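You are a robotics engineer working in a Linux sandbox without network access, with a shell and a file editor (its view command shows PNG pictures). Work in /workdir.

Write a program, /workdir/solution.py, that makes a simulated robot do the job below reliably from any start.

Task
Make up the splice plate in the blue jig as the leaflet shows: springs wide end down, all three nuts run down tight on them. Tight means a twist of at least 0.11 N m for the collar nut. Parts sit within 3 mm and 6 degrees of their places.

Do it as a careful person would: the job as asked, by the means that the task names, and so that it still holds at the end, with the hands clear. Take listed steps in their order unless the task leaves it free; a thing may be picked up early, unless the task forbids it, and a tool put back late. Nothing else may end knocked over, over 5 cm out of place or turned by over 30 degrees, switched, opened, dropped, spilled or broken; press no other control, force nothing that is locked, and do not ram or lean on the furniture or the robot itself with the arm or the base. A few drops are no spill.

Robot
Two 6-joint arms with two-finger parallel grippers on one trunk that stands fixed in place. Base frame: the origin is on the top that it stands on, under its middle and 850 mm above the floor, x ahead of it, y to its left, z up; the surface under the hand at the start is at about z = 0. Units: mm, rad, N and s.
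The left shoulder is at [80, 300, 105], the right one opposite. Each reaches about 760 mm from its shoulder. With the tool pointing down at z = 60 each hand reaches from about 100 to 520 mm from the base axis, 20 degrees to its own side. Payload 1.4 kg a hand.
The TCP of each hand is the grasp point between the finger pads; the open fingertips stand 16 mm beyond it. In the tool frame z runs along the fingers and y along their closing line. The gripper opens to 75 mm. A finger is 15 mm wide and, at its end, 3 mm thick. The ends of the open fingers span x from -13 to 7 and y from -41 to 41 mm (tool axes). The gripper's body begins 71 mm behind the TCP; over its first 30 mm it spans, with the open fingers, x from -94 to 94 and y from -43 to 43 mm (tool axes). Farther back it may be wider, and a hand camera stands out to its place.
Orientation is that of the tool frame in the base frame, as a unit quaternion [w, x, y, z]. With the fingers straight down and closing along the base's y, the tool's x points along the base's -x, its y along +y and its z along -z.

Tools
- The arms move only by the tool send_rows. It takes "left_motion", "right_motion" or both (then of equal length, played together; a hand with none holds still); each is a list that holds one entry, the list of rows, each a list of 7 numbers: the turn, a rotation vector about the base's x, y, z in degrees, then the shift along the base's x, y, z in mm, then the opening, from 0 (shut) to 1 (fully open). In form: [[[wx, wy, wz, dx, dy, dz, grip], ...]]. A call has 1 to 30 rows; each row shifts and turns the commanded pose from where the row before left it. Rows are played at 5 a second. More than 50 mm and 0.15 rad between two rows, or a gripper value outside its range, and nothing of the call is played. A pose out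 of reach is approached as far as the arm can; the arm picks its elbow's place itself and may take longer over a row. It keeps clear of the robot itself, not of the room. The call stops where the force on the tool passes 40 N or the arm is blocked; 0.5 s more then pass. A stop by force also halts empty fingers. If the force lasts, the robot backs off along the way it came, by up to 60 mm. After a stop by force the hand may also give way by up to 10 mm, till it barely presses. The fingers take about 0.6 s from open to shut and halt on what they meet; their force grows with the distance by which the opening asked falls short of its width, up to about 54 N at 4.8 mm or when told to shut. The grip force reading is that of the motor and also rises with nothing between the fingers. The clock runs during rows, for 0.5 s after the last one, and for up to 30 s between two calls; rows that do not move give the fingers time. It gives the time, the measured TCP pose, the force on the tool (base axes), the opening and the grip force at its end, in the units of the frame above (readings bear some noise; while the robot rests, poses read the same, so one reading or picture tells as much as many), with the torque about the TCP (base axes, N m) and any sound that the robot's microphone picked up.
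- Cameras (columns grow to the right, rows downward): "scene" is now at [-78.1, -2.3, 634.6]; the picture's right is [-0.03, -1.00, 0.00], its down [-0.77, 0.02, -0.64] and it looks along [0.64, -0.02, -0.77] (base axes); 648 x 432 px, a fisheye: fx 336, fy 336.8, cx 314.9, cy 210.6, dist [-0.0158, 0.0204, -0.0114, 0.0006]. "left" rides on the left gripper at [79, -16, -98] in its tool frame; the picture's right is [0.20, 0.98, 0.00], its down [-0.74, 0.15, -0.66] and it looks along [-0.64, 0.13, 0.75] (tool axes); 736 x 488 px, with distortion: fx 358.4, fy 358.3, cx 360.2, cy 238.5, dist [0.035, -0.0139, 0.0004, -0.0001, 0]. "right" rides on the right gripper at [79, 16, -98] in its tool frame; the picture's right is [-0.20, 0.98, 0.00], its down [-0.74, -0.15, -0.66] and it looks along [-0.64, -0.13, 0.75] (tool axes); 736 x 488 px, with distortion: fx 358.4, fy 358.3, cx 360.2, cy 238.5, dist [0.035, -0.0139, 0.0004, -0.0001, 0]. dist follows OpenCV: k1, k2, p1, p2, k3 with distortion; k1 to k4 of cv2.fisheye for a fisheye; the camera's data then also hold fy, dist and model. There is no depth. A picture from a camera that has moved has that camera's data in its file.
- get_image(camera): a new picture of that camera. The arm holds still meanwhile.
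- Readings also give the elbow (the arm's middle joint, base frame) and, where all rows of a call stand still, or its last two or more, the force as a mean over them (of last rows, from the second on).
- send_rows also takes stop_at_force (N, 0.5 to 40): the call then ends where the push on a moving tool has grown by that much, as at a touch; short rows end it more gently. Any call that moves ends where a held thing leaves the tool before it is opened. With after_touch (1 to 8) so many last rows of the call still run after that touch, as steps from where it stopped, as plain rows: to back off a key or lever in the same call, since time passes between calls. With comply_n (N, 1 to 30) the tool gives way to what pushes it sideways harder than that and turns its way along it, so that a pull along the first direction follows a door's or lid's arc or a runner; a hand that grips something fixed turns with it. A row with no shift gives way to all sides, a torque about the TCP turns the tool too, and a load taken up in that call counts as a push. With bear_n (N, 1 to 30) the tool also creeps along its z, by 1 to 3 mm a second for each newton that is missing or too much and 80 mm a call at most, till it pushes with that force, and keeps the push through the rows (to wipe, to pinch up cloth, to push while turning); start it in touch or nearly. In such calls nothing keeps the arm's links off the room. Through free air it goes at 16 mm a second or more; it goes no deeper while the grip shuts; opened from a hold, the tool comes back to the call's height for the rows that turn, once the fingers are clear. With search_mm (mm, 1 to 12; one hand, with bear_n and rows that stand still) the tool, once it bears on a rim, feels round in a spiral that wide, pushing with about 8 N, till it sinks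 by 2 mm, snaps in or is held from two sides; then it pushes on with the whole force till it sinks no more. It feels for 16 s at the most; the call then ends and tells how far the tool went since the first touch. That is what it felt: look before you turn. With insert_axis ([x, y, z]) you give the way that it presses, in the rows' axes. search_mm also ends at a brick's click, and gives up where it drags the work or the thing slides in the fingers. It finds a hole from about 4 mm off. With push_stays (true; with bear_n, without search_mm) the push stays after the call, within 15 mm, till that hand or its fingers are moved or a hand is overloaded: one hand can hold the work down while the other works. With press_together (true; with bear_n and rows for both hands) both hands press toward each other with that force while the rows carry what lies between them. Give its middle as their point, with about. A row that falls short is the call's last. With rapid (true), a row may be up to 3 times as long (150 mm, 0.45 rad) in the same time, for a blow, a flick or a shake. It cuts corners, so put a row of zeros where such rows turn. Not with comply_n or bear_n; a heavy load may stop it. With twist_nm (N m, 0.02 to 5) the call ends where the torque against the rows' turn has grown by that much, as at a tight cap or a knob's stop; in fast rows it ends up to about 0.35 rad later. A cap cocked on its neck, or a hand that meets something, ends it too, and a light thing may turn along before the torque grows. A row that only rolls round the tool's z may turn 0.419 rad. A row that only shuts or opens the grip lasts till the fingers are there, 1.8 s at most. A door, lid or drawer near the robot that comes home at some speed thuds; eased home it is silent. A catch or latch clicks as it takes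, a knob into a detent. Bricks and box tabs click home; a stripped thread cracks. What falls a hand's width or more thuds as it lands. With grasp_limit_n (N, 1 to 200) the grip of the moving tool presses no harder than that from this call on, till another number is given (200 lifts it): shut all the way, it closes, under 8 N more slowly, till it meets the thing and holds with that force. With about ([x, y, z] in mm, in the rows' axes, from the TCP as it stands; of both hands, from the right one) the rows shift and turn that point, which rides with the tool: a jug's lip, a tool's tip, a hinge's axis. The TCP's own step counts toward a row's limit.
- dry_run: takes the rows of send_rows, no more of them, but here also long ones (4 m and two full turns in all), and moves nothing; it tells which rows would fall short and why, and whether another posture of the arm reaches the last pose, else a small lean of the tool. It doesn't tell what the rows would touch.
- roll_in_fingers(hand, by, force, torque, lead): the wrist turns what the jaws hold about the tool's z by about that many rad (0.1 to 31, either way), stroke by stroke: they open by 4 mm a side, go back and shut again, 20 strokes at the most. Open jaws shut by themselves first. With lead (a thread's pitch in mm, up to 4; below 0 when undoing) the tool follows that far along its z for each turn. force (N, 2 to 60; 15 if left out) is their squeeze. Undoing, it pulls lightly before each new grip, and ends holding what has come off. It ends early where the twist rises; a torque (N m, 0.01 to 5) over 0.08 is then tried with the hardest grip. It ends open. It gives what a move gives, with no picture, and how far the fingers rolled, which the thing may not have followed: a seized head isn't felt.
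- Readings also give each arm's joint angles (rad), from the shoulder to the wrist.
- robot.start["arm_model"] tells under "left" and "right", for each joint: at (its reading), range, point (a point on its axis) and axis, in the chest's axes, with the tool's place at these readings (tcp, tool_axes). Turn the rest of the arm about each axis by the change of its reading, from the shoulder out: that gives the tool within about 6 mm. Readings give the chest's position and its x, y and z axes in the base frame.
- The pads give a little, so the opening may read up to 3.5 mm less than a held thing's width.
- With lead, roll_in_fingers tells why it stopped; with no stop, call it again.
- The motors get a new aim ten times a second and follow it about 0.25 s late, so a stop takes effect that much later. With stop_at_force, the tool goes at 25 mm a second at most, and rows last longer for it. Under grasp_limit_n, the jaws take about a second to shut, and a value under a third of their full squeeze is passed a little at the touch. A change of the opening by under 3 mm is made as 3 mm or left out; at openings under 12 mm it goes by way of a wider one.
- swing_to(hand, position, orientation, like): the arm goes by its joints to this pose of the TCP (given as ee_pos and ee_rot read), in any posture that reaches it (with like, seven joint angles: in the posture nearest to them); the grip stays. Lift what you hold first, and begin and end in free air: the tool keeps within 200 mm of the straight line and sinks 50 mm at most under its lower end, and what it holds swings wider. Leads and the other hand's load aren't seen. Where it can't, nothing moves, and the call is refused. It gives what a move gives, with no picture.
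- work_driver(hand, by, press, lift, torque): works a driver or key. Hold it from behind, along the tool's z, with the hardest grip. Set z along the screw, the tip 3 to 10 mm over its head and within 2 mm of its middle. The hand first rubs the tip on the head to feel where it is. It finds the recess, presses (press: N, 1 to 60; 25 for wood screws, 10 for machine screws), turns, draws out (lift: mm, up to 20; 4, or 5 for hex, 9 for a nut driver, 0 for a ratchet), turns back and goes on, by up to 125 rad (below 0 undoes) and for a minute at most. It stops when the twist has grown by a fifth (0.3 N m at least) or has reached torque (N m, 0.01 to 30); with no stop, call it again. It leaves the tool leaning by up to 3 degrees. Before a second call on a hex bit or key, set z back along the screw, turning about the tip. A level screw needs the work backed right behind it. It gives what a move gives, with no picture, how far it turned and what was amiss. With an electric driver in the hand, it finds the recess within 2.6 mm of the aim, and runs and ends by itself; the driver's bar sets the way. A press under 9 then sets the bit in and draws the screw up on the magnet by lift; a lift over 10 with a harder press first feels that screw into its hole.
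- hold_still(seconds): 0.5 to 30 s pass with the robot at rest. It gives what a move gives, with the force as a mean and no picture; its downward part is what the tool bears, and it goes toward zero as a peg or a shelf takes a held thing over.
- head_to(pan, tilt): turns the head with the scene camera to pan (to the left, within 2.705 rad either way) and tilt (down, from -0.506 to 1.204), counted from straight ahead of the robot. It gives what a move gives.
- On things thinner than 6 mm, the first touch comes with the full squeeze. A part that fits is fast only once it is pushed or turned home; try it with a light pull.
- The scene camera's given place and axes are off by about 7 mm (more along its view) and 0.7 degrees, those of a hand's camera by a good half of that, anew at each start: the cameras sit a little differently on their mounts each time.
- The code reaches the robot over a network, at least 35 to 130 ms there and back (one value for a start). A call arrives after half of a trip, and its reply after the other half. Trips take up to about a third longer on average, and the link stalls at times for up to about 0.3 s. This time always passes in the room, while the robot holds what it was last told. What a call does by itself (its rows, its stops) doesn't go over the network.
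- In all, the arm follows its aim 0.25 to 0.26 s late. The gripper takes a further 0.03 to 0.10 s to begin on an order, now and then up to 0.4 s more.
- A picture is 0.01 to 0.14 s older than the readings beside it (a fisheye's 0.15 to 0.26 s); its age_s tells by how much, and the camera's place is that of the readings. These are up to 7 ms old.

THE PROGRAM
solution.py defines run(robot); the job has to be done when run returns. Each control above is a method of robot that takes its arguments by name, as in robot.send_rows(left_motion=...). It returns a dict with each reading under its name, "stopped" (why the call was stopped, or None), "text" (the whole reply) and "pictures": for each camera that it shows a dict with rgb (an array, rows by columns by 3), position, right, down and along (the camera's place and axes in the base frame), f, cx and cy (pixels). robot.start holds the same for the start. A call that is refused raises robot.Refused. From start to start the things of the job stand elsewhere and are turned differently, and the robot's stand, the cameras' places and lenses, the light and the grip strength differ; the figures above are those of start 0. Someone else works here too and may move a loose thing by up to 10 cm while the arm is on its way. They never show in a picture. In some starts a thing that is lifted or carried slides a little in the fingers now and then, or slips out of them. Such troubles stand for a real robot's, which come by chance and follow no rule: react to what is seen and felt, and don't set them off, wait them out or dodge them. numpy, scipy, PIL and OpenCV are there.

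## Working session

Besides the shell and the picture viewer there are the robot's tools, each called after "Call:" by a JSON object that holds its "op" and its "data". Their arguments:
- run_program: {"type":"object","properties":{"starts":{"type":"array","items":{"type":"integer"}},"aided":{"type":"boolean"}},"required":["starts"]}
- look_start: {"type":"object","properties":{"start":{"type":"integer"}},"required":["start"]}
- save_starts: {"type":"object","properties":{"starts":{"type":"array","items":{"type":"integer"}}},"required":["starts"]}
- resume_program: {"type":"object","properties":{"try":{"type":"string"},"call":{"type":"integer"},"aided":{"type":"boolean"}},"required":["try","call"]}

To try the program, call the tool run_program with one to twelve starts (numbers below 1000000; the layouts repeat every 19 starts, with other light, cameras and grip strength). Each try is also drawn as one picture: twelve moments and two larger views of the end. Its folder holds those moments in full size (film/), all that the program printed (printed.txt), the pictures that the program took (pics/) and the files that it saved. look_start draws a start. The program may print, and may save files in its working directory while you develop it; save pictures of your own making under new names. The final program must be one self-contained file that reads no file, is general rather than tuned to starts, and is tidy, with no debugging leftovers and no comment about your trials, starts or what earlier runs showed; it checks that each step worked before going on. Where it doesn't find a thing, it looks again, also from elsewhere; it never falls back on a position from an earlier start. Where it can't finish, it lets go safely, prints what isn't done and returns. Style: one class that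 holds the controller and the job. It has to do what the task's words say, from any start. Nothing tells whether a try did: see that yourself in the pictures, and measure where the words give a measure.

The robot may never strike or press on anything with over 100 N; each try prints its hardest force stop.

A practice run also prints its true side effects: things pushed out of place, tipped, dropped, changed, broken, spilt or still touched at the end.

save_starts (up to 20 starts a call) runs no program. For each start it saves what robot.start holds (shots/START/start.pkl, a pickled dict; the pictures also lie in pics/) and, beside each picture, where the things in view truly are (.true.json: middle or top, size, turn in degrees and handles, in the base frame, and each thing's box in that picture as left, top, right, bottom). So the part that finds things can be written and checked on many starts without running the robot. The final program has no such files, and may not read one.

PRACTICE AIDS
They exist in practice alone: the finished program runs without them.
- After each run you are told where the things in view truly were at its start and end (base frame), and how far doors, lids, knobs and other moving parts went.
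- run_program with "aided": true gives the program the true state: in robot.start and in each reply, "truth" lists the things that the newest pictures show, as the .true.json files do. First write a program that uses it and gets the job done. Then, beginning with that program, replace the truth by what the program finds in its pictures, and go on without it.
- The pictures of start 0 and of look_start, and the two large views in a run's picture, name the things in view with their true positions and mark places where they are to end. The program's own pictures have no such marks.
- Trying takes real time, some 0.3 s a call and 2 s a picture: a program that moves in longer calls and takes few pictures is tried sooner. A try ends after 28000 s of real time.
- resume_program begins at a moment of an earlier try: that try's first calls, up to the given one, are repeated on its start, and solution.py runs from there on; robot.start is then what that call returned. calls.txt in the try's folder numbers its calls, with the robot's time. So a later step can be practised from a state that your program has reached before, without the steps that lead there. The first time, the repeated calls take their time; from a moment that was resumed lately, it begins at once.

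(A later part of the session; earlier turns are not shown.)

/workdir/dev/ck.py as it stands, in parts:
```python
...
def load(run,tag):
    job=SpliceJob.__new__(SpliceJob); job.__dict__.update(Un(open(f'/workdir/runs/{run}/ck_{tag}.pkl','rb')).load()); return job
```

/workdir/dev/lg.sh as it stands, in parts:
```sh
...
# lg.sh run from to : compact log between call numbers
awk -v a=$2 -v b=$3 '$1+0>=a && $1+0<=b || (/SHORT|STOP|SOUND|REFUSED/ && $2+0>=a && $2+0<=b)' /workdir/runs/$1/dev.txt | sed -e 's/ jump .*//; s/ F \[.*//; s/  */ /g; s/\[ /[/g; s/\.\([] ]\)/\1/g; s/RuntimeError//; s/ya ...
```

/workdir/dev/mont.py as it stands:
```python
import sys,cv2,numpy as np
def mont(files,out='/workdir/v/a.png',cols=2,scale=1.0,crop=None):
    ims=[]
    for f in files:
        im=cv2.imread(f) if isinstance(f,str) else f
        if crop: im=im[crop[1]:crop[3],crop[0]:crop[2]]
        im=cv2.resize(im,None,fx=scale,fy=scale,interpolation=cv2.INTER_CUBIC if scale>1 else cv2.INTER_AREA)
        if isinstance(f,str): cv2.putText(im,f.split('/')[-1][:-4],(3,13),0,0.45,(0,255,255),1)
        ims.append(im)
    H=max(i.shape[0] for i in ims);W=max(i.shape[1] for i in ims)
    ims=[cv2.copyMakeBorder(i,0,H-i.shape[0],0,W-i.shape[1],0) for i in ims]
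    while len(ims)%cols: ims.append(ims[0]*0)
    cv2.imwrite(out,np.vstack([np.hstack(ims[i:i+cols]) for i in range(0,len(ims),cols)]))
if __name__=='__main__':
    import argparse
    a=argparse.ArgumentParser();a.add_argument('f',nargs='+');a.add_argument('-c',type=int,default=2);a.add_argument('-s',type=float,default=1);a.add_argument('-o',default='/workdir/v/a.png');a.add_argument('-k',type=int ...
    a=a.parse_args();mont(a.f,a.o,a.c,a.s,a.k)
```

```bash
cd /workdir; for s in 167 186; do echo == $s; cut -c1-190 runs/022_start$s/dev.txt | sed -e 's/  */ /g' | head -50; done; cat runs/022_start205/dev.txt | cut -c1-200
```

```text
== 167
 14 t26 calibrated left True
 23 t47 calibrated right True
 27 t62 note 0.78 spring [ 58.8 -346.6 22.9] lean 0.1 yaw -92 | true [ 61. -347. 23.] tilt 0 yaw -117.0
 27 t62 note 0.57 nut [ -94.6 -418.1 18.5] lean 0.1 yaw 31 | true [ -94. -418. 19.] tilt 0 yaw 150.0
 27 t62 note 0.40 washer [ -1.1 -385.1 22.6] lean 0.2 yaw 6 | true [ 0. -385. 23.] tilt 0 yaw -90.0
 27 t62 note 0.40 washer [ -1.1 -385.1 22.6] lean 0.2 yaw 6 | true [ 0. -385. 23.] tilt 0 yaw -90.0
 DRY 28 right hand would fall short: row 19, 21, 22, 23, 24, 25, 27 (row 19: the arm would meet the robot's body; short by 6.0 mm and 0.01
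 DRY 29 right hand would fall short: row 19, 21, 22, 23, 24, 25, 27 (row 19: the arm would meet the robot's body; short by 6.0 mm and 0.01
 DRY 30 right hand would fall short: row 6, 7, 8, 9, 10, 11, 14, 15, 16, 17, 18, 19, 21, 22, 23, 24, 25 (row 6: the arm would meet the oth
 DRY 31 right hand would fall short: row 19, 21, 22, 23, 24, 25, 27 (row 19: the arm would meet the robot's body; short by 6.0 mm and 0.01
 DRY 32 right hand would fall short: row 21, 22, 23, 24, 25, 27 (row 21: the arm would meet the robot's body; short by 10.0 mm and 0.0 rad
 DRY 33 right hand would fall short: row 19, 21, 22, 23, 24, 25, 27 (row 19: the arm would meet the robot's body; short by 6.0 mm and 0.01
 DRY 34 right hand would fall short: row 19, 21, 22, 23, 24, 25, 27 (row 19: the arm would meet the other arm; short by 22.0 mm and 0.07 r
 34 t62 plan nut -100.0 ('right', 'lean', -10, 'lvl', 8.5, 'bite', 3.5, 'open', 38, 'give', 0.0, 'relay')
 38 t96 locate 0.61 nut [-102.5 -417.2 9.4] lean 151.4 yaw 89 | true [ -94. -418. 19.] tilt 0 yaw 150.0
 DRY 39 every row is in reach
 DRY 40 every row is in reach
 DRY 41 every row is in reach
 DRY 42 every row is in reach
 42 t96 plan nut -100.0 ('right', 'lean', 120, 'lvl', 0.5, 'bite', 3.5, 'open', 45, 'give', 0.0, 'relay')
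 44 t100 locate 0.63 nut [-102.6 -418.8 6.3] lean 178.7 yaw -20 | true [ -94. -418. 19.] tilt 0 yaw 150.0
 DRY 45 every row is in reach
 DRY 46 every row is in reach
 DRY 47 every row is in reach
 DRY 48 every row is in reach
 48 t100 plan nut -100.0 ('right', 'lean', 155, 'lvl', 0.5, 'bite', 3.5, 'open', 45, 'give', 0.0, 'relay')
 50 t104 locate 0.65 nut [-101.3 -418.3 18.5] lean 0.2 yaw 31 | true [ -94. -418. 19.] tilt 0 yaw 150.0
 DRY 51 right hand would fall short: row 23, 24, 25, 27 (row 23: the arm would meet the robot's body; short by 11.0 mm and 0.0 rad; no cle
 DRY 52 right hand would fall short: row 23, 24, 25, 27 (row 23: the arm would meet the robot's body; short by 11.0 mm and 0.0 rad; no cle
 DRY 53 every row is in reach
 DRY 54 right hand would fall short: row 23, 24, 25, 27 (row 23: the arm would meet the robot's body; short by 11.0 mm and 0.0 rad; no cle
 DRY 55 right hand would fall short: row 24, 25, 27 (row 24: the arm would meet the robot's body; short by 11.0 mm and 0.0 rad; no clear p
 DRY 56 right hand would fall short: row 25, 27 (row 25: the arm would meet the robot's body; short by 11.0 mm and 0.0 rad; no clear postu
 DRY 57 right hand would fall short: row 23, 24, 25, 27 (row 23: the arm would meet the robot's body; short by 11.0 mm and 0.0 rad; no cle
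 DRY 58 every row is in reach
 58 t104 plan nut -100.0 ('right', 'lean', -15, 'lvl', 8.5, 'bite', 3.5, 'open', 38, 'give', 0.0, 'relay')
 60 t108 locate 0.65 nut [-103.5 -418.1 18.5] lean 0.2 yaw 32 | true [ -94. -418. 19.] tilt 0 yaw 150.0
 62 t111 locate 0.65 nut [-103.4 -416.8 18.3] lean 0.1 yaw 31 | true [ -94. -418. 19.] tilt 0 yaw 150.0
 66 t114 adv 4 short 0.2 miss [0.1 0.3 0.2] F [0.7, 0.8, 1.5]
 67 t117 width 19.7
 68 t=118 lifted r [ -97.7 -414.6 61.3] [12.3 7.9] yaw 32 F [-0.1, -0.2, -2.7] w 19.7 21.5
 69 t118 load 0.59 d [-1. 0. -0. 0. 1. 0.] nut [-101. -416.3 45.4] lean 1.0 yaw 31 | true [ -93. -418. 46.] tilt 0 yaw 150.0 jump [-0.3 -0. -0.4]
 71 t124 load 0.54 d [-0. -0. 0. -0. 0. 0.] nut [ -26.5 -183.2 59.2] lean 1.2 yaw 149 | true [ -27. -183. 58.] tilt 1 yaw -92.0 jump [-1.3 -1.5 0.5]
 83 t133 adv 12 short 13.0 miss [ 2.4 0.4 14. ] F [-1.3, -1.7, -0.9]
 86 t138 let go nut [ -17.4 -179.7 20.5] lean 0.9 yaw 150 | true [ -17. -180. 19.] tilt 0 yaw -91.0
 87 t138 locate 1.00 nut [ -17.3 -179.6 18.5] lean 0.1 yaw 90 | true [ -17. -180. 19.] tilt 0 yaw -91.0
END 92 t150 cpu 29 [('plate', [0, 293, 27], 0, -90), ('bolt', [-64, 168, 38], 0, 67), ('washer', [0, -255, 23], 0, -90), ('spring', [70, -255, 23], 0, -90), ('bolt', [193, 360, 38], 0, -96
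== 186
 14 t25 calibrated left True
 23 t46 calibrated right True
 27 t61 note 0.88 spring [ 59.1 -346.8 22.9] lean 0.1 yaw -118 | true [ 61. -347. 23.] tilt 0 yaw -117.0
 27 t61 note 0.61 nut [ -94.9 -418. 18.5] lean 0.1 yaw 29 | true [ -94. -418. 19.] tilt 0 yaw 150.0
 27 t61 note 0.75 washer [ -1.3 -320.2 22.8] lean 1.0 yaw 6 | true [ 0. -320. 23.] tilt 0 yaw -90.0
 27 t61 note 0.36 washer [ -1.2 -385.7 22.6] lean 0.2 yaw 15 | true [ 0. -385. 23.] tilt 0 yaw -90.0
 27 t61 note 0.36 washer [ -1.2 -385.7 22.6] lean 0.2 yaw 30 | true [ 0. -385. 23.] tilt 0 yaw -90.0
 DRY 28 right hand would fall short: row 22, 23, 24, 25, 27 (row 22: the arm would meet the robot's body; short by 7.0 mm and 0.0 rad; no 
 DRY 29 right hand would fall short: row 19, 21, 22, 23, 24, 25, 27 (row 19: the arm would meet the robot's body; short by 7.0 mm and 0.01
 DRY 30 right hand would fall short: row 22, 23, 24, 25, 27 (row 22: the arm would meet the robot's body; short by 7.0 mm and 0.0 rad; no 
 DRY 31 right hand would fall short: row 19, 21, 22, 23, 24, 25, 27 (row 19: the arm would meet the robot's body; short by 7.0 mm and 0.01
 DRY 32 right hand would fall short: row 6, 7, 8, 9, 10, 11, 14, 15, 16, 17, 18, 19, 21, 22, 23, 24, 25 (row 6: the arm would meet the oth
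 DRY 33 right hand would fall short: row 22, 23, 24, 25, 27 (row 22: the arm would meet the robot's body; short by 7.0 mm and 0.0 rad; no 
 DRY 34 right hand would fall short: row 19, 21, 22, 23, 24, 25, 27 (row 19: the arm would meet the robot's body; short by 7.0 mm and 0.01
 DRY 35 right hand would fall short: row 21, 22, 23, 24, 25, 27 (row 21: the arm would meet the robot's body; short by 8.0 mm and 0.0 rad;
 DRY 36 right hand would fall short: row 19, 21, 22, 23, 24, 25, 27 (row 19: the arm would meet the robot's body; short by 8.0 mm and 0.01
 DRY 37 right hand would fall short: row 22, 23, 24, 25, 27 (row 22: the arm would meet the robot's body; short by 7.0 mm and 0.0 rad; no 
 DRY 38 right hand would fall short: row 19, 21, 22, 23, 24, 25, 27 (row 19: the arm would meet the robot's body; short by 7.0 mm and 0.01
 DRY 39 right hand would fall short: row 19, 21, 22, 23, 24, 25 (row 19: the arm would meet the other arm; short by 21.0 mm and 0.07 rad; 
 39 t61 plan nut -100.0 ('right', 'lean', -10, 'lvl', 8.5, 'bite', 3.5, 'open', 38, 'give', 0.0, 'relay')
 43 t94 locate 0.71 nut [-102.5 -417.6 9.6] lean 151.4 yaw 98 | true [ -94. -418. 19.] tilt 0 yaw 150.0
 DRY 44 every row is in reach
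 DRY 45 every row is in reach
 DRY 46 every row is in reach
 DRY 47 every row is in reach
 47 t94 plan nut -100.0 ('right', 'lean', 120, 'lvl', 0.5, 'bite', 3.5, 'open', 45, 'give', 0.0, 'relay')
 49 t98 FORGET 0.71 nut [-102.5 -417.6 9.6] lean 151.4 yaw 98 | true [ -74. -332. 19.] tilt 0 yaw 151.0
 49 t98 note 0.73 nut [ -85.8 -330.6 18.5] lean 0.1 yaw 31 | true [ -74. -332. 19.] tilt 0 yaw 151.0
 49 t98 note 0.87 spring [ 56.8 -255.7 23. ] lean 0.3 yaw -79 | true [ 70. -255. 23.] tilt 0 yaw -90.0
 49 t98 note 0.66 washer [ -11.4 -254.3 22.6] lean 0.2 yaw -0 | true [ 0. -255. 23.] tilt 0 yaw -90.0
TROUBLE the nut is no longer where it was seen
 SHORT 51 right hand out of reach, approached as far as the arm can: row 5 (row 5: joint 4 at its end (1 is at the shoulder); short by 6.0 mm and 0.0 rad)
 54 t128 FORGET 0.71 nut [-102.5 -417.6 9.6] lean 151.4 yaw 98 | true [ -74. -332. 19.] tilt 0 yaw 151.0
 54 t128 note 0.74 washer [ -11.9 -384.7 22.5] lean 0.1 yaw 30 | true [ 0. -385. 23.] tilt 0 yaw -90.0
TROUBLE the nut is no longer where it was seen
 SHORT 58 right hand out of reach, approached as far as the arm can: row 20 (row 20: the arm would meet the robot's body; short by 2.0 mm and 0.07 rad)
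 59 t159 FORGET 0.71 nut [-102.5 -417.6 9.6] lean 151.4 yaw 98 | true [ -74. -332. 19.] tilt 0 yaw 151.0
TROUBLE the nut is no longer where it was seen
 64 t179 FORGET 0.71 nut [-102.5 -417.6 9.6] lean 151.4 yaw 98 | true [ -74. -332. 19.] tilt 0 yaw 151.0
 64 t179 note 0.72 nut [ 143.1 -368.3 18.5] lean 0.1 yaw 61 | true [ 161. -369. 19.] tilt 0 yaw -122.0
TROUBLE the nut is no longer where it was seen
END 68 t205 cpu 105 [('plate', [0, 293, 27], 0, -90), ('bolt', [-64, 168, 38], 0, 67), ('washer', [0, -255, 23], 0, -90), ('spring', [70, -255, 23], 0, -90), ('bolt', [193, 360, 38], 0, -9
  14 t25 calibrated left True
  23 t47 calibrated right True
Traceback (most recent call last):
  File "solution.py", line 2312, in run
    try: main(R, job)
         ~~~~^^^^^^^^
  File "solution.py", line 2320, in main
    job.scan(job.inspect_point(spot, 270))
    ~~~~~~~~^^^^^^^^^^^^^^^^^^^^^^^^^^^^^^
  File "solution.py", line 1447, in scan
    self.note(find_plate(view))
              ~~~~~~~~~~^^^^^^
  File "solution.py", line 920, in find_plate
    match, pose = plate_in(view, height)
                  ~~~~~~~~^^^^^^^^^^^^^^
  File "solution.py", line 728, in plate_in
    match, pose = plan_search(view, [steeliness(view)], ((-200, -560), (290, 560)), height + PLATE.height,
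                                     ~~~~~~~~~~^^^^^^
  File "solution.py", line 562, in steeliness
    warmth = np.clip((view.log[..., 0] - view.log[..., 2] - 0.25) / 0.2, 0, 1)
                      ^^^^^^^^
AttributeError: 'NoneType' object has no attribute 'log'

END   23 t47 cpu 3 [('plate', [0, 293, 27], 0, -90), ('bolt', [-64, 168, 38], 0, 67), ('washer', [0, -255, 23], 0, -90), ('spring', [70, -255, 23], 0, -90), ('bolt', [193, 360, 38], 0, -96), ('washer'
```

```bash
cd /workdir/dev; cat show.py; OMP_NUM_THREADS=1 python - <<'E'
import pickle,numpy as np
np.set_printoptions(suppress=True,precision=1,linewidth=200)
for s in (167,186):
    for v in pickle.load(open(f'/workdir/runs/022_start{s}/views.pkl','rb')):
        print(s,v['n'],v['side'],v['tag'],v['anchored'],v['tool'][:3,3],v['jump'])
E
```

```text
# show.py run n n ... : pictures of calls n with what the program believed (fixtures cyan, things red)
from lib import *
import argparse
a=argparse.ArgumentParser(); a.add_argument('run'); a.add_argument('n',nargs='+',type=int); a.add_argument('-z',action='store_true'); a.add_argument('-s',type=float,default=.66); a.add_argument('-c',type=int,default=3); a.add_argument('-p',action='store_true'); a=a.parse_args()
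V={r['n']:r for r in recs('/workdir/runs/'+a.run)}; ims=[]
for n in a.n:
    r=V[n]; v=loadview(r)
    E=[board_edges(),jig_edges(v.pose[:3,3])]+[part_edges(v,BYNAME[k],p) for k,p in r['fitted']+r.get('loose',[])]
    if r['held']: E.append(part_edges(v,BYNAME[r['held'][0]],r['tool']@r['held'][1]))
    E=np.vstack(E)[:0 if a.p else None]
    if a.z:
        c=project(v,apply(r['tool'],[0,0,30])); im=overlay(v,E,box=[c[0]-120,c[1]-140,c[0]+120,c[1]+100],size=int(736*a.s))
    else: im=overlay(v,E,k=a.s,box=[0,0,736,488])
    cv2.putText(im,str(n),(3,13),0,.45,(0,255,255),1); ims.append(im)
mont(ims,cols=min(a.c,len(ims)))
167 10 left calibrate True [-33.6  73.6 174.4] [ 1.1 -1.2  1.8  1.4  0.1 -2.1]
167 12 left calibrate True [-10.8  79.1 142. ] [-0.9  0.3 -0.6 -0.1 -0.5 -0.1]
167 14 left calibrate True [  3.2  90.6 142.7] [ 0.  -0.3  0.4  0.   0.1  0.3]
167 19 right calibrate True [-41.9 -72.1 172.4] [-10.7   9.1  -0.2   2.5  -1.1  -2.6]
167 21 right calibrate True [  11.8 -106.   149. ] [ 0.2  1.5  1.  -0.2 -0.   0.1]
167 23 right calibrate True [-30.  -74.  148.9] [ 2.1 -0.3 -0.4 -0.1 -0.2 -0.3]
167 27 left inspect_point False [ -40.4 -310.7  114.2] [ 6.8  0.  -6.2  0.2 -0.7  0.3]
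167 38 right approach False [ -85.6 -411.3   88.8] [-0.7 -0.8 -0.3 -0.2 -0.   0. ]
167 44 right approach False [ -71.8 -401.9   72.4] [ 0.5  0.8 -0.1  0.2 -0.1 -0.1]
167 50 right approach False [ -81.1 -397.5   75.4] [ 0.3  0.3 -0.1  0.1 -0.1  0. ]
167 60 right approach False [ -84.  -412.2   85.8] [-0.2 -0.7 -0.7 -0.3  0.1 -0. ]
167 62 right hover False [ -99.2 -413.4   50.3] [ 0.3  0.3  0.5  0.2 -0.   0. ]
167 69 right lay_down False [ -98.  -414.6   60.9] [-0.3 -0.  -0.4 -0.1  0.1  0. ]
167 71 right lay_down True [ -28.6 -181.5   74.9] [-1.3 -1.5  0.5 -0.1  0.4 -0.2]
167 87 right lay_down True [ -31.7 -171.3   87.6] [ 0.1  0.4 -0.3 -0.1 -0.  -0.1]
186 10 left calibrate True [-47.8  84.4 174.3] [-11.8  11.    1.5   1.4  -0.2  -2. ]
186 12 left calibrate True [ -5.4  81.2 144.5] [ 1.7  1.2 -1.  -0.  -0.2 -0.1]
186 14 left calibrate True [  2.2  86.1 144.6] [ 0.8 -1.2 -0.4 -0.1  0.3  0.3]
186 19 right calibrate True [-43.2 -71.6 173.1] [-11.3   9.2   0.2   2.5  -0.5  -2.6]
186 21 right calibrate True [  4.2 -82.5 142.2] [-1.4  2.1 -1.5  0.  -0.3 -0.2]
186 23 right calibrate True [-27.4 -80.  141. ] [ 1.1  0.4  1.1 -0.4 -0.3  0.1]
186 27 left inspect_point False [ -45.3 -299.4  118.5] [ 5.5 -0.  -4.7  0.2 -0.6  0.2]
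186 43 right approach False [ -86.5 -413.6   92.5] [-2.3 -2.1  3.2  0.7 -0.2 -0.2]
186 49 right approach False [ -68.2 -416.7   70.9] [-1.2  0.4 -0.6 -0.2  0.2 -0.1]
186 54 right inspect_point False [ -85.6 -414.1  106.7] [-0.2 -0.2  0.6  0.2 -0.1  0.2]
186 59 right inspect_point False [-109.6 -433.2  107.8] [-0.9 -3.3  0.  -0.4 -0.2 -0.3]
186 64 right inspect_point False [ -89.9 -429.4  107.5] [-0.1  0.5  0.   0.  -0.1  0.1]
```

```bash
cd /workdir; sed -n 55,143p src/20_shapes.py; sed -n 1,135p src/30_vision.py
```

```text
# The fixtures.

BOARD_TOP, JIG_TOP, FRAME_TOP, POCKET_FLOOR, PITCH = 12.0, 27.8, 36.0, 26.0, 100.0
BOLT_TOP, PLATE_SEAT = POCKET_FLOOR + 52, 37.0
BOARD_X, BOARD_Y = (-100.0, 290.0), 425.0
POCKETS = (PITCH, 0.0, -PITCH)
STRIP_TOP, BLOCK_TOP, BATTEN_TOP = 18.0, 21.0, 24.0
GROUND_HEIGHTS = (0.0, BOARD_TOP, STRIP_TOP, BLOCK_TOP, POCKET_FLOOR + 1, BATTEN_TOP + 6, FRAME_TOP, PLATE_SEAT + 6)
# The wooden blocks, battens and strips that are fixed to the board: x, y, half sizes and top.
RESTS = ([(0, y, 24, 10, BLOCK_TOP) for y in (-255, -320, -385)] + [(0, y, 34, 6, BATTEN_TOP) for y in (233, 353)]
         + [(x, 320, 3, 90, STRIP_TOP) for x in (90.5, 109.5)])
# The rounded edges of the steel frames and of the jig's base show this far from their tops and bottoms.
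BEVEL, ROUNDING = 1.1, 2.7
LEAFLET_FOOT, LEAFLET_BACK, LEAFLET_SIDE, LEAFLET_TOP, LEAFLET_SLOPE = 96.0, 290.0, 210.0, 277.0, 0.506


def leaflet_solid(points):
    """The leaflet: a tent that is open at its sides, a little way into which things may reach."""
    x, y, z = np.moveaxis(points, -1, 0)
    front = (LEAFLET_FOOT + LEAFLET_SLOPE * (z - BOARD_TOP) - x) / np.hypot(1, LEAFLET_SLOPE)
    hollow = np.min([np.abs(y) - LEAFLET_SIDE + 30, -front - 6, LEAFLET_BACK - 65 - x], 0)
    return np.max([np.abs(y) - LEAFLET_SIDE, z - LEAFLET_TOP, x - LEAFLET_BACK, front, hollow], 0)


def jig_solid(points):
    frames = [np.maximum(box(points, 20, 30, 0, FRAME_TOP, y=y), -box(points, 7, 18, POCKET_FLOOR, 99, y=y))
              for y in POCKETS]
    return np.min([box(points, 35.4, 135, 0, POCKET_FLOOR + 1), *frames], 0)


def board_solid(points):
    return np.minimum(points[..., 2], box(points, np.ptp(BOARD_X) / 2, BOARD_Y, -99, BOARD_TOP, np.mean(BOARD_X)))


def about_board(points):
    """The space over and round the board in which loose parts are looked for."""
    return box(points, np.ptp(BOARD_X) / 2 + 50, BOARD_Y + 90, -999, 999, np.mean(BOARD_X) - 28)


def clutter_solid(points):
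    """The rest of the bench, where tools and spare parts lie; beside the leaflet it begins farther out."""
    free = np.minimum(about_board(points), box(points, 108, 615, -999, 999, 203))
    return np.maximum(-free, points[..., 2] - 105)


def rests_solid(points):
    return np.min([box(points, half_x, half_y, 0, top, x, y) for x, y, half_x, half_y, top in RESTS], 0)


def fixtures_solid(points):
    return np.min([board_solid(points), rests_solid(points), jig_solid(points)], 0)


def board_edges():
    edges = rectangle(np.mean(BOARD_X), 0, np.ptp(BOARD_X) / 2 - 0.4, BOARD_Y - 0.4, BOARD_TOP - 0.3, 7)
    return edges[(edges[:, 0] < BOARD_X[1] - 1) | (np.abs(edges[:, 1]) > LEAFLET_SIDE + 40)]


def facing(edges, eye):
    """Which edges of an anticlockwise outline have the eye on their outer side."""
    return (np.cross(edges[:, 3:], EZ) * (eye - edges[:, :3])).sum(1) > 0


def blue_edges(eye):
    """The borders of the jig's blue as seen from the eye, with the blue to their left."""
    rim = rectangle(0, 0, 36, 135, JIG_TOP - ROUNDING, 5)
    rim[facing(rim, eye), 2] = BOARD_TOP + ROUNDING
    frames = np.vstack([rectangle(0, y, 20.1, 30, FRAME_TOP - BEVEL, 3) for y in POCKETS])
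    frames[:, 3:] *= -1
    return np.vstack([rim, frames])


def jig_edges(eye):
    shoulder = rectangle(0, 0, 35.4, 135, JIG_TOP - BEVEL, 5)
    inner = [rectangle(0, y, *size) for y in POCKETS
             for size in ((7.95, 18.9, FRAME_TOP - BEVEL, 3), (20.1, 30, JIG_TOP - BEVEL, 6))]
    return np.vstack([blue_edges(eye), shoulder[facing(shoulder, eye)], *inner])


def fixture_edges():
    """All that the board, the jig and the leaflet's open sides show by themselves."""
    edges = [board_edges(), jig_edges(EZ)] + [rectangle(0, 0, 36, 135, BOARD_TOP + z, 6) for z in (0, ROUNDING)]
    edges += [rectangle(*rest[:4], z, 4) for rest in RESTS for z in (BOARD_TOP, rest[4])]
    edges += [rectangle(0, y, 6.4, 17.4, z, 3) for y in POCKETS for z in (POCKET_FLOOR, FRAME_TOP - 4)]
    edges += [placed(pose_of((x, y + aside, 0)), circle(3, FRAME_TOP, 8))
              for x, y, aside in product((-14.5, 14.5), POCKETS, (-24, 24))]
    edges += [polyline([(LEAFLET_FOOT + 60 * LEAFLET_SLOPE, y, BOARD_TOP + 60), (LEAFLET_FOOT, y, BOARD_TOP),
                        (LEAFLET_BACK, y, BOARD_TOP)], 4) for y in (-LEAFLET_SIDE, LEAFLET_SIDE)]
    return np.vstack(edges)
# --------------------------------------------------------------------------------------- vision

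EDGE_WEIGHT, SIZE_DOUBT = 0.5, 0.013
# The weights of a match for a part that does not stand upright.
FALLEN, PROPPED = 0.95, 0.92


def make_view(picture, pose):
    """A picture with its camera's pose and the maps that outlines are matched against."""
    rgb = np.asarray(picture['rgb'], np.float32)
    log = np.log(cv2.GaussianBlur(rgb, (0, 0), 0.7) + 25)
    gx, gy = cv2.Sobel(log, -1, 1, 0, scale=1 / 8), cv2.Sobel(log, -1, 0, 1, scale=1 / 8)
    energy = (gx * gx + gy * gy).sum(2)
    floor = max(0.02, 3 * np.sqrt(np.median(energy)))
    grain = np.dstack([(gx * gx - gy * gy).sum(2), 2 * (gx * gy).sum(2)]) / (energy + floor ** 2)[..., None]
    return SimpleNamespace(
        pose=pose, log=log, floor=floor, grain=grain, soft_grain=cv2.GaussianBlur(grain, (0, 0), 1.0),
        focal=np.array([picture['f'], picture.get('fy', picture['f'])]),
        centre=np.array([picture['cx'], picture['cy']]),
        dist=np.array(picture.get('dist', np.zeros(5)), float),
        fisheye=picture.get('model') == 'fisheye', clear=np.ones(log.shape[:2], np.uint8))


def camera_pose(picture):
    axes = np.array([picture['right'], picture['down'], picture['along']], float).T
    return pose_of(picture['position'], Rotation.from_matrix(axes).as_matrix())


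def project(view, points):
    """The pixels of points; those far outside the field of view land outside the picture."""
    local = apply(inverse(view.pose), points)
    x, y = (local[..., i] / np.maximum(local[..., 2], 1.0) for i in (0, 1))
    r2 = x * x + y * y
    if view.fisheye:
        radius = np.sqrt(r2) + 1e-9
        angle = np.arctan(radius)
        gain = angle * np.polyval(np.r_[view.dist[3::-1], 1], angle ** 2) / radius
        return np.stack([x * gain, y * gain], -1) * view.focal + view.centre
    k1, k2, p1, p2, k3 = view.dist
    x, y, r2 = np.clip(x, -5, 5), np.clip(y, -5, 5), np.minimum(r2, 2.5)
    gain = 1 + r2 * (k1 + r2 * (k2 + r2 * k3))
    return np.stack([x * gain + 2 * p1 * x * y + p2 * (r2 + 2 * x * x),
                     y * gain + p1 * (r2 + 2 * y * y) + 2 * p2 * x * y], -1) * view.focal + view.centre


def back_project(view, pixel, height):
    """The point at this height that a hand camera sees at a pixel."""
    matrix = np.array([[view.focal[0], 0, view.centre[0]], [0, view.focal[1], view.centre[1]], EZ])
    ideal = cv2.undistortPoints(np.array([[pixel]], float), matrix, view.dist).ravel()
    ray = view.pose[:3, :3] @ np.r_[ideal, 1]
    return view.pose[:3, 3] + ray * (height - view.pose[2, 3]) / min(ray[2], -1e-3)


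def sample(image, pixels):
    """The image's values at a two-dimensional array of pixels; zero outside the image."""
    return cv2.remap(image, pixels.astype(np.float32), None, cv2.INTER_LINEAR)


def in_sight(view, pixels):
    column, row = np.round(pixels).astype(int).T
    height, width = view.clear.shape
    inside = (column > 3) & (column < width - 4) & (row > 3) & (row < height - 4)
    inside[inside] = view.clear[row[inside], column[inside]] > 0
    return inside


def blueness(view):
    return np.clip((view.log[..., 2] - np.maximum(view.log[..., 0], view.log[..., 1]) - 0.08) / 0.25, 0, 1)


def greenness(view):
    red, green, blue = np.moveaxis(view.log, -1, 0)
    return np.clip(np.minimum(green - red - 0.05, green - blue + 0.03) / 0.12, 0, 1)


def steeliness(view):
    warmth = np.clip((view.log[..., 0] - view.log[..., 2] - 0.25) / 0.2, 0, 1)
    return (1 - np.max([greenness(view), blueness(view), warmth], 0)) * view.clear


def trace(view, edges):
    """The edge points in sight, with their pixels and the edges' normals in the picture."""
    pixels = project(view, edges[:, :3])
    seen = in_sight(view, pixels)
    edges, pixels = edges[seen], pixels[seen]
    along = unit(project(view, edges[:, :3] + 0.5 * edges[:, 3:]) - pixels)
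    return edges, pixels, np.c_[-along[:, 1], along[:, 0]]


def grain_match(grain, pixels, normals):
    """For each row of pixels, how well the picture's edges run across the normals (-1 to 1)."""
    values = sample(grain, pixels)
    return values[..., 0] * (normals[:, 0] ** 2 - normals[:, 1] ** 2) + values[..., 1] * 2 * normals.prod(1)


def support(view, edges):
    """How well the edges in sight match the picture: in the mean, and in their worst direction."""
    shown, pixels, normals = trace(view, edges)
    if len(shown) < 8:
        return 0.0, 0.0
    match = grain_match(view.grain, pixels[None], normals)[0]
    weights = (circle(1, 0, 16)[:8, :2] @ normals.T) ** 4
    worst = (weights @ match / (weights.sum(1) + 1)).min()
    return np.array([match.mean(), worst]) * min(1, 0.3 + len(shown) / len(edges))


def find_edges(view, edges, reach, shade=None):
    """Seeks the picture's edge across each edge point, within reach pixels.

    With a shade map the edge must be a step of that map, down toward the right of its direction.
    Returns the points, the distances to the edges found and their gradients by the points' places.
    """
    edges, pixels, normals = trace(view, edges)
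    if len(edges) == 0:
        return np.zeros((0, 3)), np.zeros(0), np.zeros((0, 3))
    points = edges[:, :3]
    gradient = np.stack([((project(view, points + 0.2 * axis) - pixels) * normals).sum(1) / 0.2
                         for axis in np.eye(3)], -1)
    offsets = np.arange(-reach - 1.0, reach + 1.1, 0.5 if reach < 6 else 1.0)
    across = pixels[:, None] + offsets[:, None] * normals[:, None]
    image = view.log if shade is None else shade[..., None]
    ahead, aside = 0.8 * normals[:, None], normals[:, None, ::-1] * [1.1, -1.1]
    rise = sum(sample(image, across + k * aside + ahead) - sample(image, across + k * aside - ahead)
               for k in (-1, 0, 1)) / 4.8
    if shade is None:
        strength, least = np.linalg.norm(rise, axis=2), view.floor
    else:
        strength, least = -np.sign((np.cross(edges[:, 3:], EZ) * gradient).sum(1))[:, None] * rise, 0.08
    before, peak, after = strength[:, :-2], strength[:, 1:-1], strength[:, 2:]
    merit = (np.minimum(peak, 3 * least) * ((peak > before) & (peak >= after) & (peak > least))
             * np.exp(-0.5 * (offsets[1:-1] / (0.7 * reach)) ** 2))
    rows = np.flatnonzero(merit.max(1) > 0)
    best = merit[rows].argmax(1)
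    a, b, c = before[rows, best], peak[rows, best], after[rows, best]
    distance = offsets[best + 1] + 0.5 * (offsets[1] - offsets[0]) * (a - c) / (a - 2 * b + c)
```

```bash
cd /workdir/dev; OMP_NUM_THREADS=1 python show.py 022_start167 27 38 44 50 62 69; sed -n 135,247p ../src/30_vision.py; cat ../src/35_recognise.py; grep -n "def mont" -A8 lib.py
```

```text
    distance = offsets[best + 1] + 0.5 * (offsets[1] - offsets[0]) * (a - c) / (a - 2 * b + c)
    return points[rows], distance, gradient[rows]


def solve_step(found, origin, stiffness, offset, scale):
    """The robust step about origin that brings points onto their edges, and its information.

    The prior has this stiffness (inverse covariance) and lies at minus offset.
    """
    points, distance, gradient = (np.concatenate(column) for column in zip(*found))
    jacobian = np.c_[gradient, np.radians(np.cross(points - origin, gradient))]
    step = np.zeros(6)
    for _ in range(5):
        weight = EDGE_WEIGHT / max(scale, 1) ** 2 / (1 + ((distance - jacobian @ step) / scale) ** 2) ** 2
        information = jacobian.T * weight @ jacobian
        step = np.linalg.solve(information + stiffness, jacobian.T * weight @ distance - stiffness @ offset)
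    return step, information


def fit_pose(views, edges_of, pose, prior, stiffness, reaches=(4, 3, 2, 2)):
    """Refines a pose so that edges_of(view, pose) lies on the pictures' edges."""
    for reach in reaches:
        found = [find_edges(view, edges_of(view, pose), reach) for view in views]
        step, _ = solve_step(found, pose[:3, 3], stiffness, step_between(prior, pose), reach / 2.5)
        pose = nudged(pose, step)
    return pose


def spread(*sigmas, axes=np.eye(3)):
    """The stiffness of a prior with these standard deviations of shift and turn along the axes."""
    frame = np.kron(np.eye(2), axes)
    return frame @ np.diag(1 / np.square(sigmas)) @ frame.T


def best_shifts(view, edges, shifts, grain, count=1):
    """The shifts of a set of edges that match the picture best, each with its match."""
    shown, pixels, normals = trace(view, edges)
    if len(shown) < max(8, 0.3 * len(edges)):
        return []
    middle = shown[:, :3].mean(0)
    flow = np.stack([project(view, shown[:, :3] + axis) - pixels for axis in np.eye(3)])
    far = project(view, middle + shifts) - project(view, middle)
    near = shifts @ (project(view, middle + np.eye(3)) - project(view, middle))
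    moved = pixels + np.tensordot(shifts, flow, 1) + (far - near)[:, None]
    match = grain_match(grain, moved, normals).mean(1)
    best = []
    for _ in range(count):
        index = match.argmax()
        best.append((match[index], shifts[index]))
        match[np.linalg.norm(shifts - shifts[index], axis=1) < 3] = -1
    return best


def shift_grid(radius, step, axes=(EX, EY)):
    line = np.arange(-radius, radius + 1e-6, step) if radius else np.zeros(1)
    grid = np.stack(np.meshgrid(*[line] * len(axes)), -1).reshape(-1, len(axes))
    return grid[np.linalg.norm(grid, axis=1) <= radius + step / 2] @ np.array(axes)


def part_edges(view, kind, pose, screen=None):
    """The edges of a part at this pose that the view's camera can see."""
    eye = apply(inverse(pose), view.pose[:3, 3])
    edges = kind.edges(eye)
    if kind is not SPRING:
        edges = unhidden(edges, eye, kind.solid, 45)
    edges = placed(pose, edges)
    return edges if screen is None else unhidden(edges, view.pose[:3, 3], screen, 70)


def mean_over(image, region):
    return cv2.filter2D(image, -1, region / region.sum())


def plan_search(view, shades, corners, height, yaws, match_of):
    """The best match and the pose of a flat pattern in maps of a picture, laid out as seen from above."""
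    cell = 3.0
    xs, ys = (np.arange(low, high, cell) for low, high in zip(*corners))
    pixels = project(view, np.stack(np.meshgrid(xs, ys, [height], indexing='ij'), -1)[:, :, 0])
    maps, line = [sample(shade, pixels) for shade in shades], np.arange(-55, 56) * cell
    patch = np.stack(np.meshgrid(line, line, [0], indexing='ij'), -1)[:, :, 0]
    best = (0.0, np.eye(4))
    for yaw in yaws:
        match = match_of(patch @ turn(EZ, yaw), *maps)
        row, column = np.unravel_index(match.argmax(), match.shape)
        if match[row, column] > best[0]:
            best = (match[row, column], pose_of((xs[row], ys[column], 0), turn(EZ, yaw)))
    return best


def jig_in(view):
    """How well a picture from afar shows the jig (1 at best), and its frame within the robot's."""
    def match_of(points, blue, green):
        outside = box(points, 36, 135, -99, 99)
        frames = np.min([box(points, 20, 30, -99, 99, y=y) for y in POCKETS], 0) < 0
        ring = (outside > 3) & (outside < 18)
        return ((mean_over(blue, (outside < 0) & ~frames) - mean_over(blue, ring) - mean_over(blue, frames) / 2)
                * np.sqrt(np.clip(mean_over(green, ring), 0, 1)))

    return plan_search(view, (blueness(view), greenness(view)), ((0, -900), (800, 900)), JIG_TOP - 4,
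                       range(-45, 46, 3), match_of)


def plate_in(view, height):
    """How well a picture shows a long steel slab at this height, and its pose."""
    def match_of(points, steel):
        outside = box(points, 125, 24, -99, 99)
        return mean_over(steel, outside < 0) - mean_over(steel, (outside > 3) & (outside < 15))

    match, pose = plan_search(view, [steeliness(view)], ((-200, -560), (290, 560)), height + PLATE.height,
                              range(0, 180, 3), match_of)
    return match, shifted(pose, EZ * height)


def busy_spots(view):
    """Points about the board where the picture has strong edges in all directions, the busiest first."""
    strong = np.clip((np.linalg.norm(view.grain, axis=2) - 0.45) / 0.3, 0, 1) * view.clear
    grain = view.grain * strong[..., None]
    busy = (cv2.GaussianBlur(np.linalg.norm(grain, axis=2), (0, 0), 11)
            - np.linalg.norm(cv2.GaussianBlur(grain, (0, 0), 11), axis=2))
    peaks = np.argwhere((busy > 0.1) & (busy == cv2.dilate(busy, np.ones((31, 31)))))
    spots = [back_project(view, peak[::-1], 20.0) for peak in sorted(peaks, key=lambda peak: -busy[tuple(peak)])]
    eye = view.pose[:3, 3]
    return [spot for spot in spots if np.linalg.norm(spot - eye) < 350 and about_board(spot) < 0
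            and spot[0] < BOARD_X[1] and leaflet_solid(np.linspace(spot, eye, 20)).min() > 0]


def well_seen(view, points):
    """Which of these points a picture shows from near by and with room round them."""
    eye = view.pose[:3, 3]
    framed = np.all([in_sight(view, project(view, points + shift)) for shift in [*shift_grid(25, 25), EZ * 45]], 0)
    unscreened = leaflet_solid(np.linspace(points, eye, 20)).min(0) > 0
    return framed & unscreened & (np.linalg.norm(points - eye, axis=1) < 300)


def hull_mask(view, things):
    """The part of a picture that these things take up."""
    mask = np.zeros_like(view.clear)
    for thing in things:
        cv2.fillConvexPoly(mask, cv2.convexHull(project(view, points_on(thing)).round().astype(np.int32)), 1)
    return mask


def hushed(view, edges, things):
    """A view in which these known edges and things count for nothing."""
    edges, _, normals = trace(view, edges)
    ends = [project(view, edges[:, :3] + along * edges[:, 3:]).round().astype(int).tolist() for along in (-2, 2)]
    explained = cv2.dilate(hull_mask(view, things), np.ones((7, 7), np.uint8)).astype(np.float32)
    sectors = np.round(np.arctan2(normals[:, 1], normals[:, 0]) * 8 / np.pi) % 8
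    for sector in np.unique(sectors):
        band = np.zeros_like(view.clear)
        for index in np.flatnonzero(sectors == sector):
            cv2.line(band, ends[0][index], ends[1][index], 1, 6)
        alike = unit(view.grain) @ [np.cos(sector * np.pi / 4), np.sin(sector * np.pi / 4)]
        explained = np.maximum(explained, band * np.clip((alike - 0.4) / 0.4, 0, 1))
    grain = (view.grain * (1 - explained[..., None])).astype(np.float32)
    return altered(view, grain=grain, soft_grain=cv2.GaussianBlur(grain, (0, 0), 1.0))


def resting(eye, kind, rotation, spot, height):
    """The pose of a part that lies at this height, with its middle where the eye sees the spot."""
    pose = pose_of((0, 0, 0), rotation)
    pose[2, 3] = height - lowest(kind, pose)
    centre, ray = middle(kind, pose), spot - eye
    return shifted(pose, spot + ray * (centre[2] - spot[2]) / ray[2] - centre)


def refined(view, kind, pose, sigmas, screen=None, axes=np.eye(3)):
    """A part fitted to the picture from a near pose, with how well it matches (1 at best)."""
    centre = pose_of(EZ * kind.height / 2)

    def edges_of(_view, centred):
        return part_edges(view, kind, centred @ inverse(centre), screen)

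    prior, stiffness = pose @ centre, spread(*sigmas, axes=axes)
    pose = fit_pose([view], edges_of, prior, prior, stiffness)
    match = np.mean(support(view, edges_of(view, pose)))
    # A picture tells the distance only by the size, which blur falsifies: lean on the prior for it.
    ray = pose[:3, 3] - view.pose[:3, 3]
    pull = stiffness[:3, :3] @ ray
    pose = shifted(pose, ray * (pull @ (prior - pose)[:3, 3]) / (pull @ ray + 1 / SIZE_DOUBT ** 2))
    return SimpleNamespace(kind=kind, pose=pose @ inverse(centre), match=match, eye=view.pose[:3, 3], failures=0)


def matches(view, kind, poses, shifts, screen=None):
    """Each pose at the one of these shifts that suits the picture best, the best first."""
    found = [(match, shifted(pose, shift)) for pose in poses
             for match, shift in best_shifts(view, part_edges(view, kind, pose, screen), shifts, view.soft_grain)]
    return [pose for _, pose in sorted(found, key=lambda item: -item[0])]


def best_of(things):
    return max(things, key=lambda thing: thing.match, default=NOTHING)


def merged(sights):
    """The best of several sights of a part, moved to where they agree; each tells little along its line of sight."""
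    best = best_of(sights)
    good = [sight for sight in sights if sight.match > max(FAINT, best.match - 0.2)]
    if len(good) > 2:
        median = np.median([sight.pose[:2, 3] for sight in good], 0)
        good = [sight for sight in good if np.linalg.norm(sight.pose[:2, 3] - median) < 3] or good
    if good:
        rays = [unit((sight.pose[:3, 3] - sight.eye)[:2]) for sight in good]
        weights = [np.eye(2) - 0.92 * np.outer(ray, ray) for ray in rays]
        best.pose[:2, 3] = np.linalg.solve(sum(weights), sum(w @ sight.pose[:2, 3] for w, sight in zip(weights, good)))
    return best


def best_fit(view, kind, poses, shifts, sigmas, screen=None, axes=np.eye(3)):
    """The best fit of a part near one of these poses, shifted by one of these shifts."""
    return best_of(refined(view, kind, pose, sigmas, screen, axes)
                   for pose in matches(view, kind, poses, shifts, screen)[:3])


def shown_share(view, thing, screen):
    """How much of a thing's outline is in the picture, and hidden neither by the hand nor by a screen."""
    shown = trace(view, part_edges(view, thing.kind, thing.pose, screen))[0]
    return len(shown) / len(part_edges(view, thing.kind, thing.pose))


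def is_bare_board(view, thing):
    """Whether the picture shows mostly the green board where a thing should be."""
    return cv2.mean(greenness(view), hull_mask(view, [thing]))[0] > 0.62


def is_feigned(view, thing, place):
    """Whether a part that seems to be at a place owes its match only to the pocket or to the parts below it."""
    if thing.kind is BOLT:
        pocket = shift_grid(12, 3, [EY]) + [0, place, FRAME_TOP - 2]
        return sample(blueness(view), project(view, pocket)[None]).mean() > 0.15
    if thing.kind is SPRING:
        wire = placed(thing.pose, polyline(spring_wire(np.linspace(0.8, 4.1, 120)), 3))
        in_front = (wire[:, :2] - thing.pose[:2, 3]) @ unit((thing.eye - thing.pose[:3, 3])[:2]) > -2
        return support(altered(view, grain=view.soft_grain), wire[in_front])[0] < 0.35
    if thing.kind is NUT:
        edges = part_edges(view, NUT, thing.pose)
        return support(view, edges[edges[:, 2] > thing.pose[2, 3] + 3])[0] < 0.44
    return False


def can_rest(kind, pose, height, ground):
    """Whether the ground has this height under a part, and leaves room for it."""
    foot = np.r_[middle(kind, pose)[:2], height - 1]
    around = foot + shift_grid(9, 3)
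    surface = (ground(around) < 0) & (ground(around + EZ * 3) > 0)
    return (surface.any() and (ground(foot + shift_grid(6, 6)) < 0).any()
            and ground(apply(pose, skin(kind.edges))).min() > -6.5)


def fits_on(view, kind, roughs, heights, ground, weight):
    """A part fitted from rough poses, set on each of the heights where it can rest; its match is weighted."""
    for rough, height in product(roughs, heights):
        pose = resting(view.pose[:3, 3], kind, rough[:3, :3], middle(kind, rough), height)
        if can_rest(kind, pose, height, ground):
            tilt = 0.5 if lean_of(pose) % 180 == 0 else 8 if weight == PROPPED else 3
            thing = refined(view, kind, pose, (3, 3, tilt / 4 + 0.7, tilt, tilt, 15))
            thing.pose = resting(thing.eye, kind, thing.pose[:3, :3], middle(kind, thing.pose), height)
            thing.match, thing.weight, thing.rough, thing.height = thing.match * weight, weight, rough, height
            points = points_on(thing)
            propped = ground(points[points[:, 2] > height + 6]).min(initial=99) < 5.5
            if ground(points).min() > -6.5 and (propped or weight != PROPPED):
                yield thing


def polished(view, thing, ground):
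    """A fitted part after a finer search round it."""
    kind, owns = thing.kind, (0, 90, 180, 270) if thing.kind is SPRING else (0, 30) if thing.kind is NUT else [0]
    poses = [resting(thing.eye, kind, turn(EZ, yaw) @ thing.rough[:3, :3] @ turn(EZ, own), middle(kind, thing.pose),
                     thing.height) for yaw, own in product((-30, -15, -6, 0, 6, 15, 30), owns)]
    roughs = matches(view, kind, poses, shift_grid(6, 0.8))[:3]
    return best_of([thing, *fits_on(view, kind, roughs, [thing.height], ground, thing.weight)])


def recognise(view, spot, kinds, ground, reach=20):
    """The part of one of these kinds that lies at a spot in the picture, in whatever way."""
    around = spot * [1, 1, 0] + shift_grid(36, 9)
    uneven = any(np.ptp(np.sign(ground(around + EZ * (height + 2)))) for height in GROUND_HEIGHTS)
    families = ([(kind, kind.attitudes[0], 1.0) for kind in kinds]
                + [(kind, family, FALLEN) for kind in kinds for family in kind.attitudes[1:]]
                + [(kind, family, PROPPED) for kind in kinds for family in kind.propped if uneven])
    found = []
    for kind, rotations, weight in families:
        if weight == 1 or best_of(found).match < 0.72:
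            poses = [resting(view.pose[:3, 3], kind, rotation, spot, BOARD_TOP) for rotation in rotations]
            roughs = matches(view, kind, poses, shift_grid(reach + kind.height / 2.5, 1.5))[:2]
            found.append(best_of(fits_on(view, kind, roughs, GROUND_HEIGHTS, ground, weight)))
    least = max(0.2, best_of(found).match - 0.2)
    found = sorted((thing for thing in found if thing.match > least), key=lambda thing: -thing.match)[:5]
    found = [polished(view, thing, ground) for thing in found if not is_bare_board(view, thing)]
    # Of fits that match about as well, the one that accounts for more of the picture's edges is right.
    strong = np.clip((np.linalg.norm(view.grain, axis=2) - 0.45) / 0.3, 0, 1) * view.clear
    covered = [strong[hull_mask(view, [thing]) > 0].sum() + 1 for thing in found]
    merits = [thing.match + 0.3 * cover / max(covered) for thing, cover in zip(found, covered)]
    return found[np.argmax(merits)] if found else NOTHING


def find_plate(view):
    """The plate where it lies level in a picture."""
    found = []
    for height in (BATTEN_TOP, STRIP_TOP, BOARD_TOP, FRAME_TOP):
        match, pose = plate_in(view, height)
        if match > 0.35:
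            poses = [nudged(pose, np.r_[0, 0, 0, 0, 0, yaw]) for yaw in (-3, 0, 3)]
            plate = best_fit(view, PLATE, poses, shift_grid(13, 1), (3, 3, 1, 0.7, 0.7, 15))
            if plate.kind and abs(fixtures_solid(apply(plate.pose, PLATE_UNDERSIDE)).min()) < 3:
                found.append(plate)
    return best_of(found)
```

```bash
cd /workdir/dev; grep -n "mont" -A6 lib.py | head -30; ls -lt /tmp/*.png /workdir/*.png /workdir/dev/*.png 2>/dev/null | head -3
```

```text
3:from mont import mont
4-_src=''.join(open(_f).read() for _f in sorted(glob.glob('/workdir/src/*.py'))); open('/tmp/_src.py','w').write(_src); exec(compile(_src,'/tmp/_src.py','exec'))
5-def qm(q): return Rotation.from_quat([q[1],q[2],q[3],q[0]]).as_matrix()
6-def loadpic(f):
7-    d=json.load(open(f+'.json')); d['rgb']=cv2.imread(f+'.png')[...,::-1]; return d
8-def frames(run):
9-    L=pickle.load(open(run+'/log.pkl','rb')); fs=sorted(glob.glob(run+'/pics/*.png'),key=lambda f:int(os.path.basename(f).split('_')[0])); fs=[f[:-4] for f in fs if '/000_' not in f]
-rw-r--r-- 1 agent agent 346152 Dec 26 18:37 /tmp/a2.png
-rw-r--r-- 1 agent agent 346152 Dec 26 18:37 /tmp/a1.png
-rw-r--r-- 1 agent agent 164192 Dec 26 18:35 /tmp/a4.png
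```

```bash
cd /workdir/dev; cat mont.py; ls -lt /tmp/*.jpg /tmp/m.* 2>/dev/null | head -3
```

```text
import sys,cv2,numpy as np
def mont(files,out='/workdir/v/a.png',cols=2,scale=1.0,crop=None):
    ims=[]
    for f in files:
        im=cv2.imread(f) if isinstance(f,str) else f
        if crop: im=im[crop[1]:crop[3],crop[0]:crop[2]]
        im=cv2.resize(im,None,fx=scale,fy=scale,interpolation=cv2.INTER_CUBIC if scale>1 else cv2.INTER_AREA)
        if isinstance(f,str): cv2.putText(im,f.split('/')[-1][:-4],(3,13),0,0.45,(0,255,255),1)
        ims.append(im)
    H=max(i.shape[0] for i in ims);W=max(i.shape[1] for i in ims)
    ims=[cv2.copyMakeBorder(i,0,H-i.shape[0],0,W-i.shape[1],0) for i in ims]
    while len(ims)%cols: ims.append(ims[0]*0)
    cv2.imwrite(out,np.vstack([np.hstack(ims[i:i+cols]) for i in range(0,len(ims),cols)]))
if __name__=='__main__':
    import argparse
    a=argparse.ArgumentParser();a.add_argument('f',nargs='+');a.add_argument('-c',type=int,default=2);a.add_argument('-s',type=float,default=1);a.add_argument('-o',default='/workdir/v/a.png');a.add_argument('-k',type=int,nargs=4)
    a=a.parse_args();mont(a.f,a.o,a.c,a.s,a.k)
-rw-r--r-- 1 agent agent 310 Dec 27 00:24 /tmp/m.py
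```

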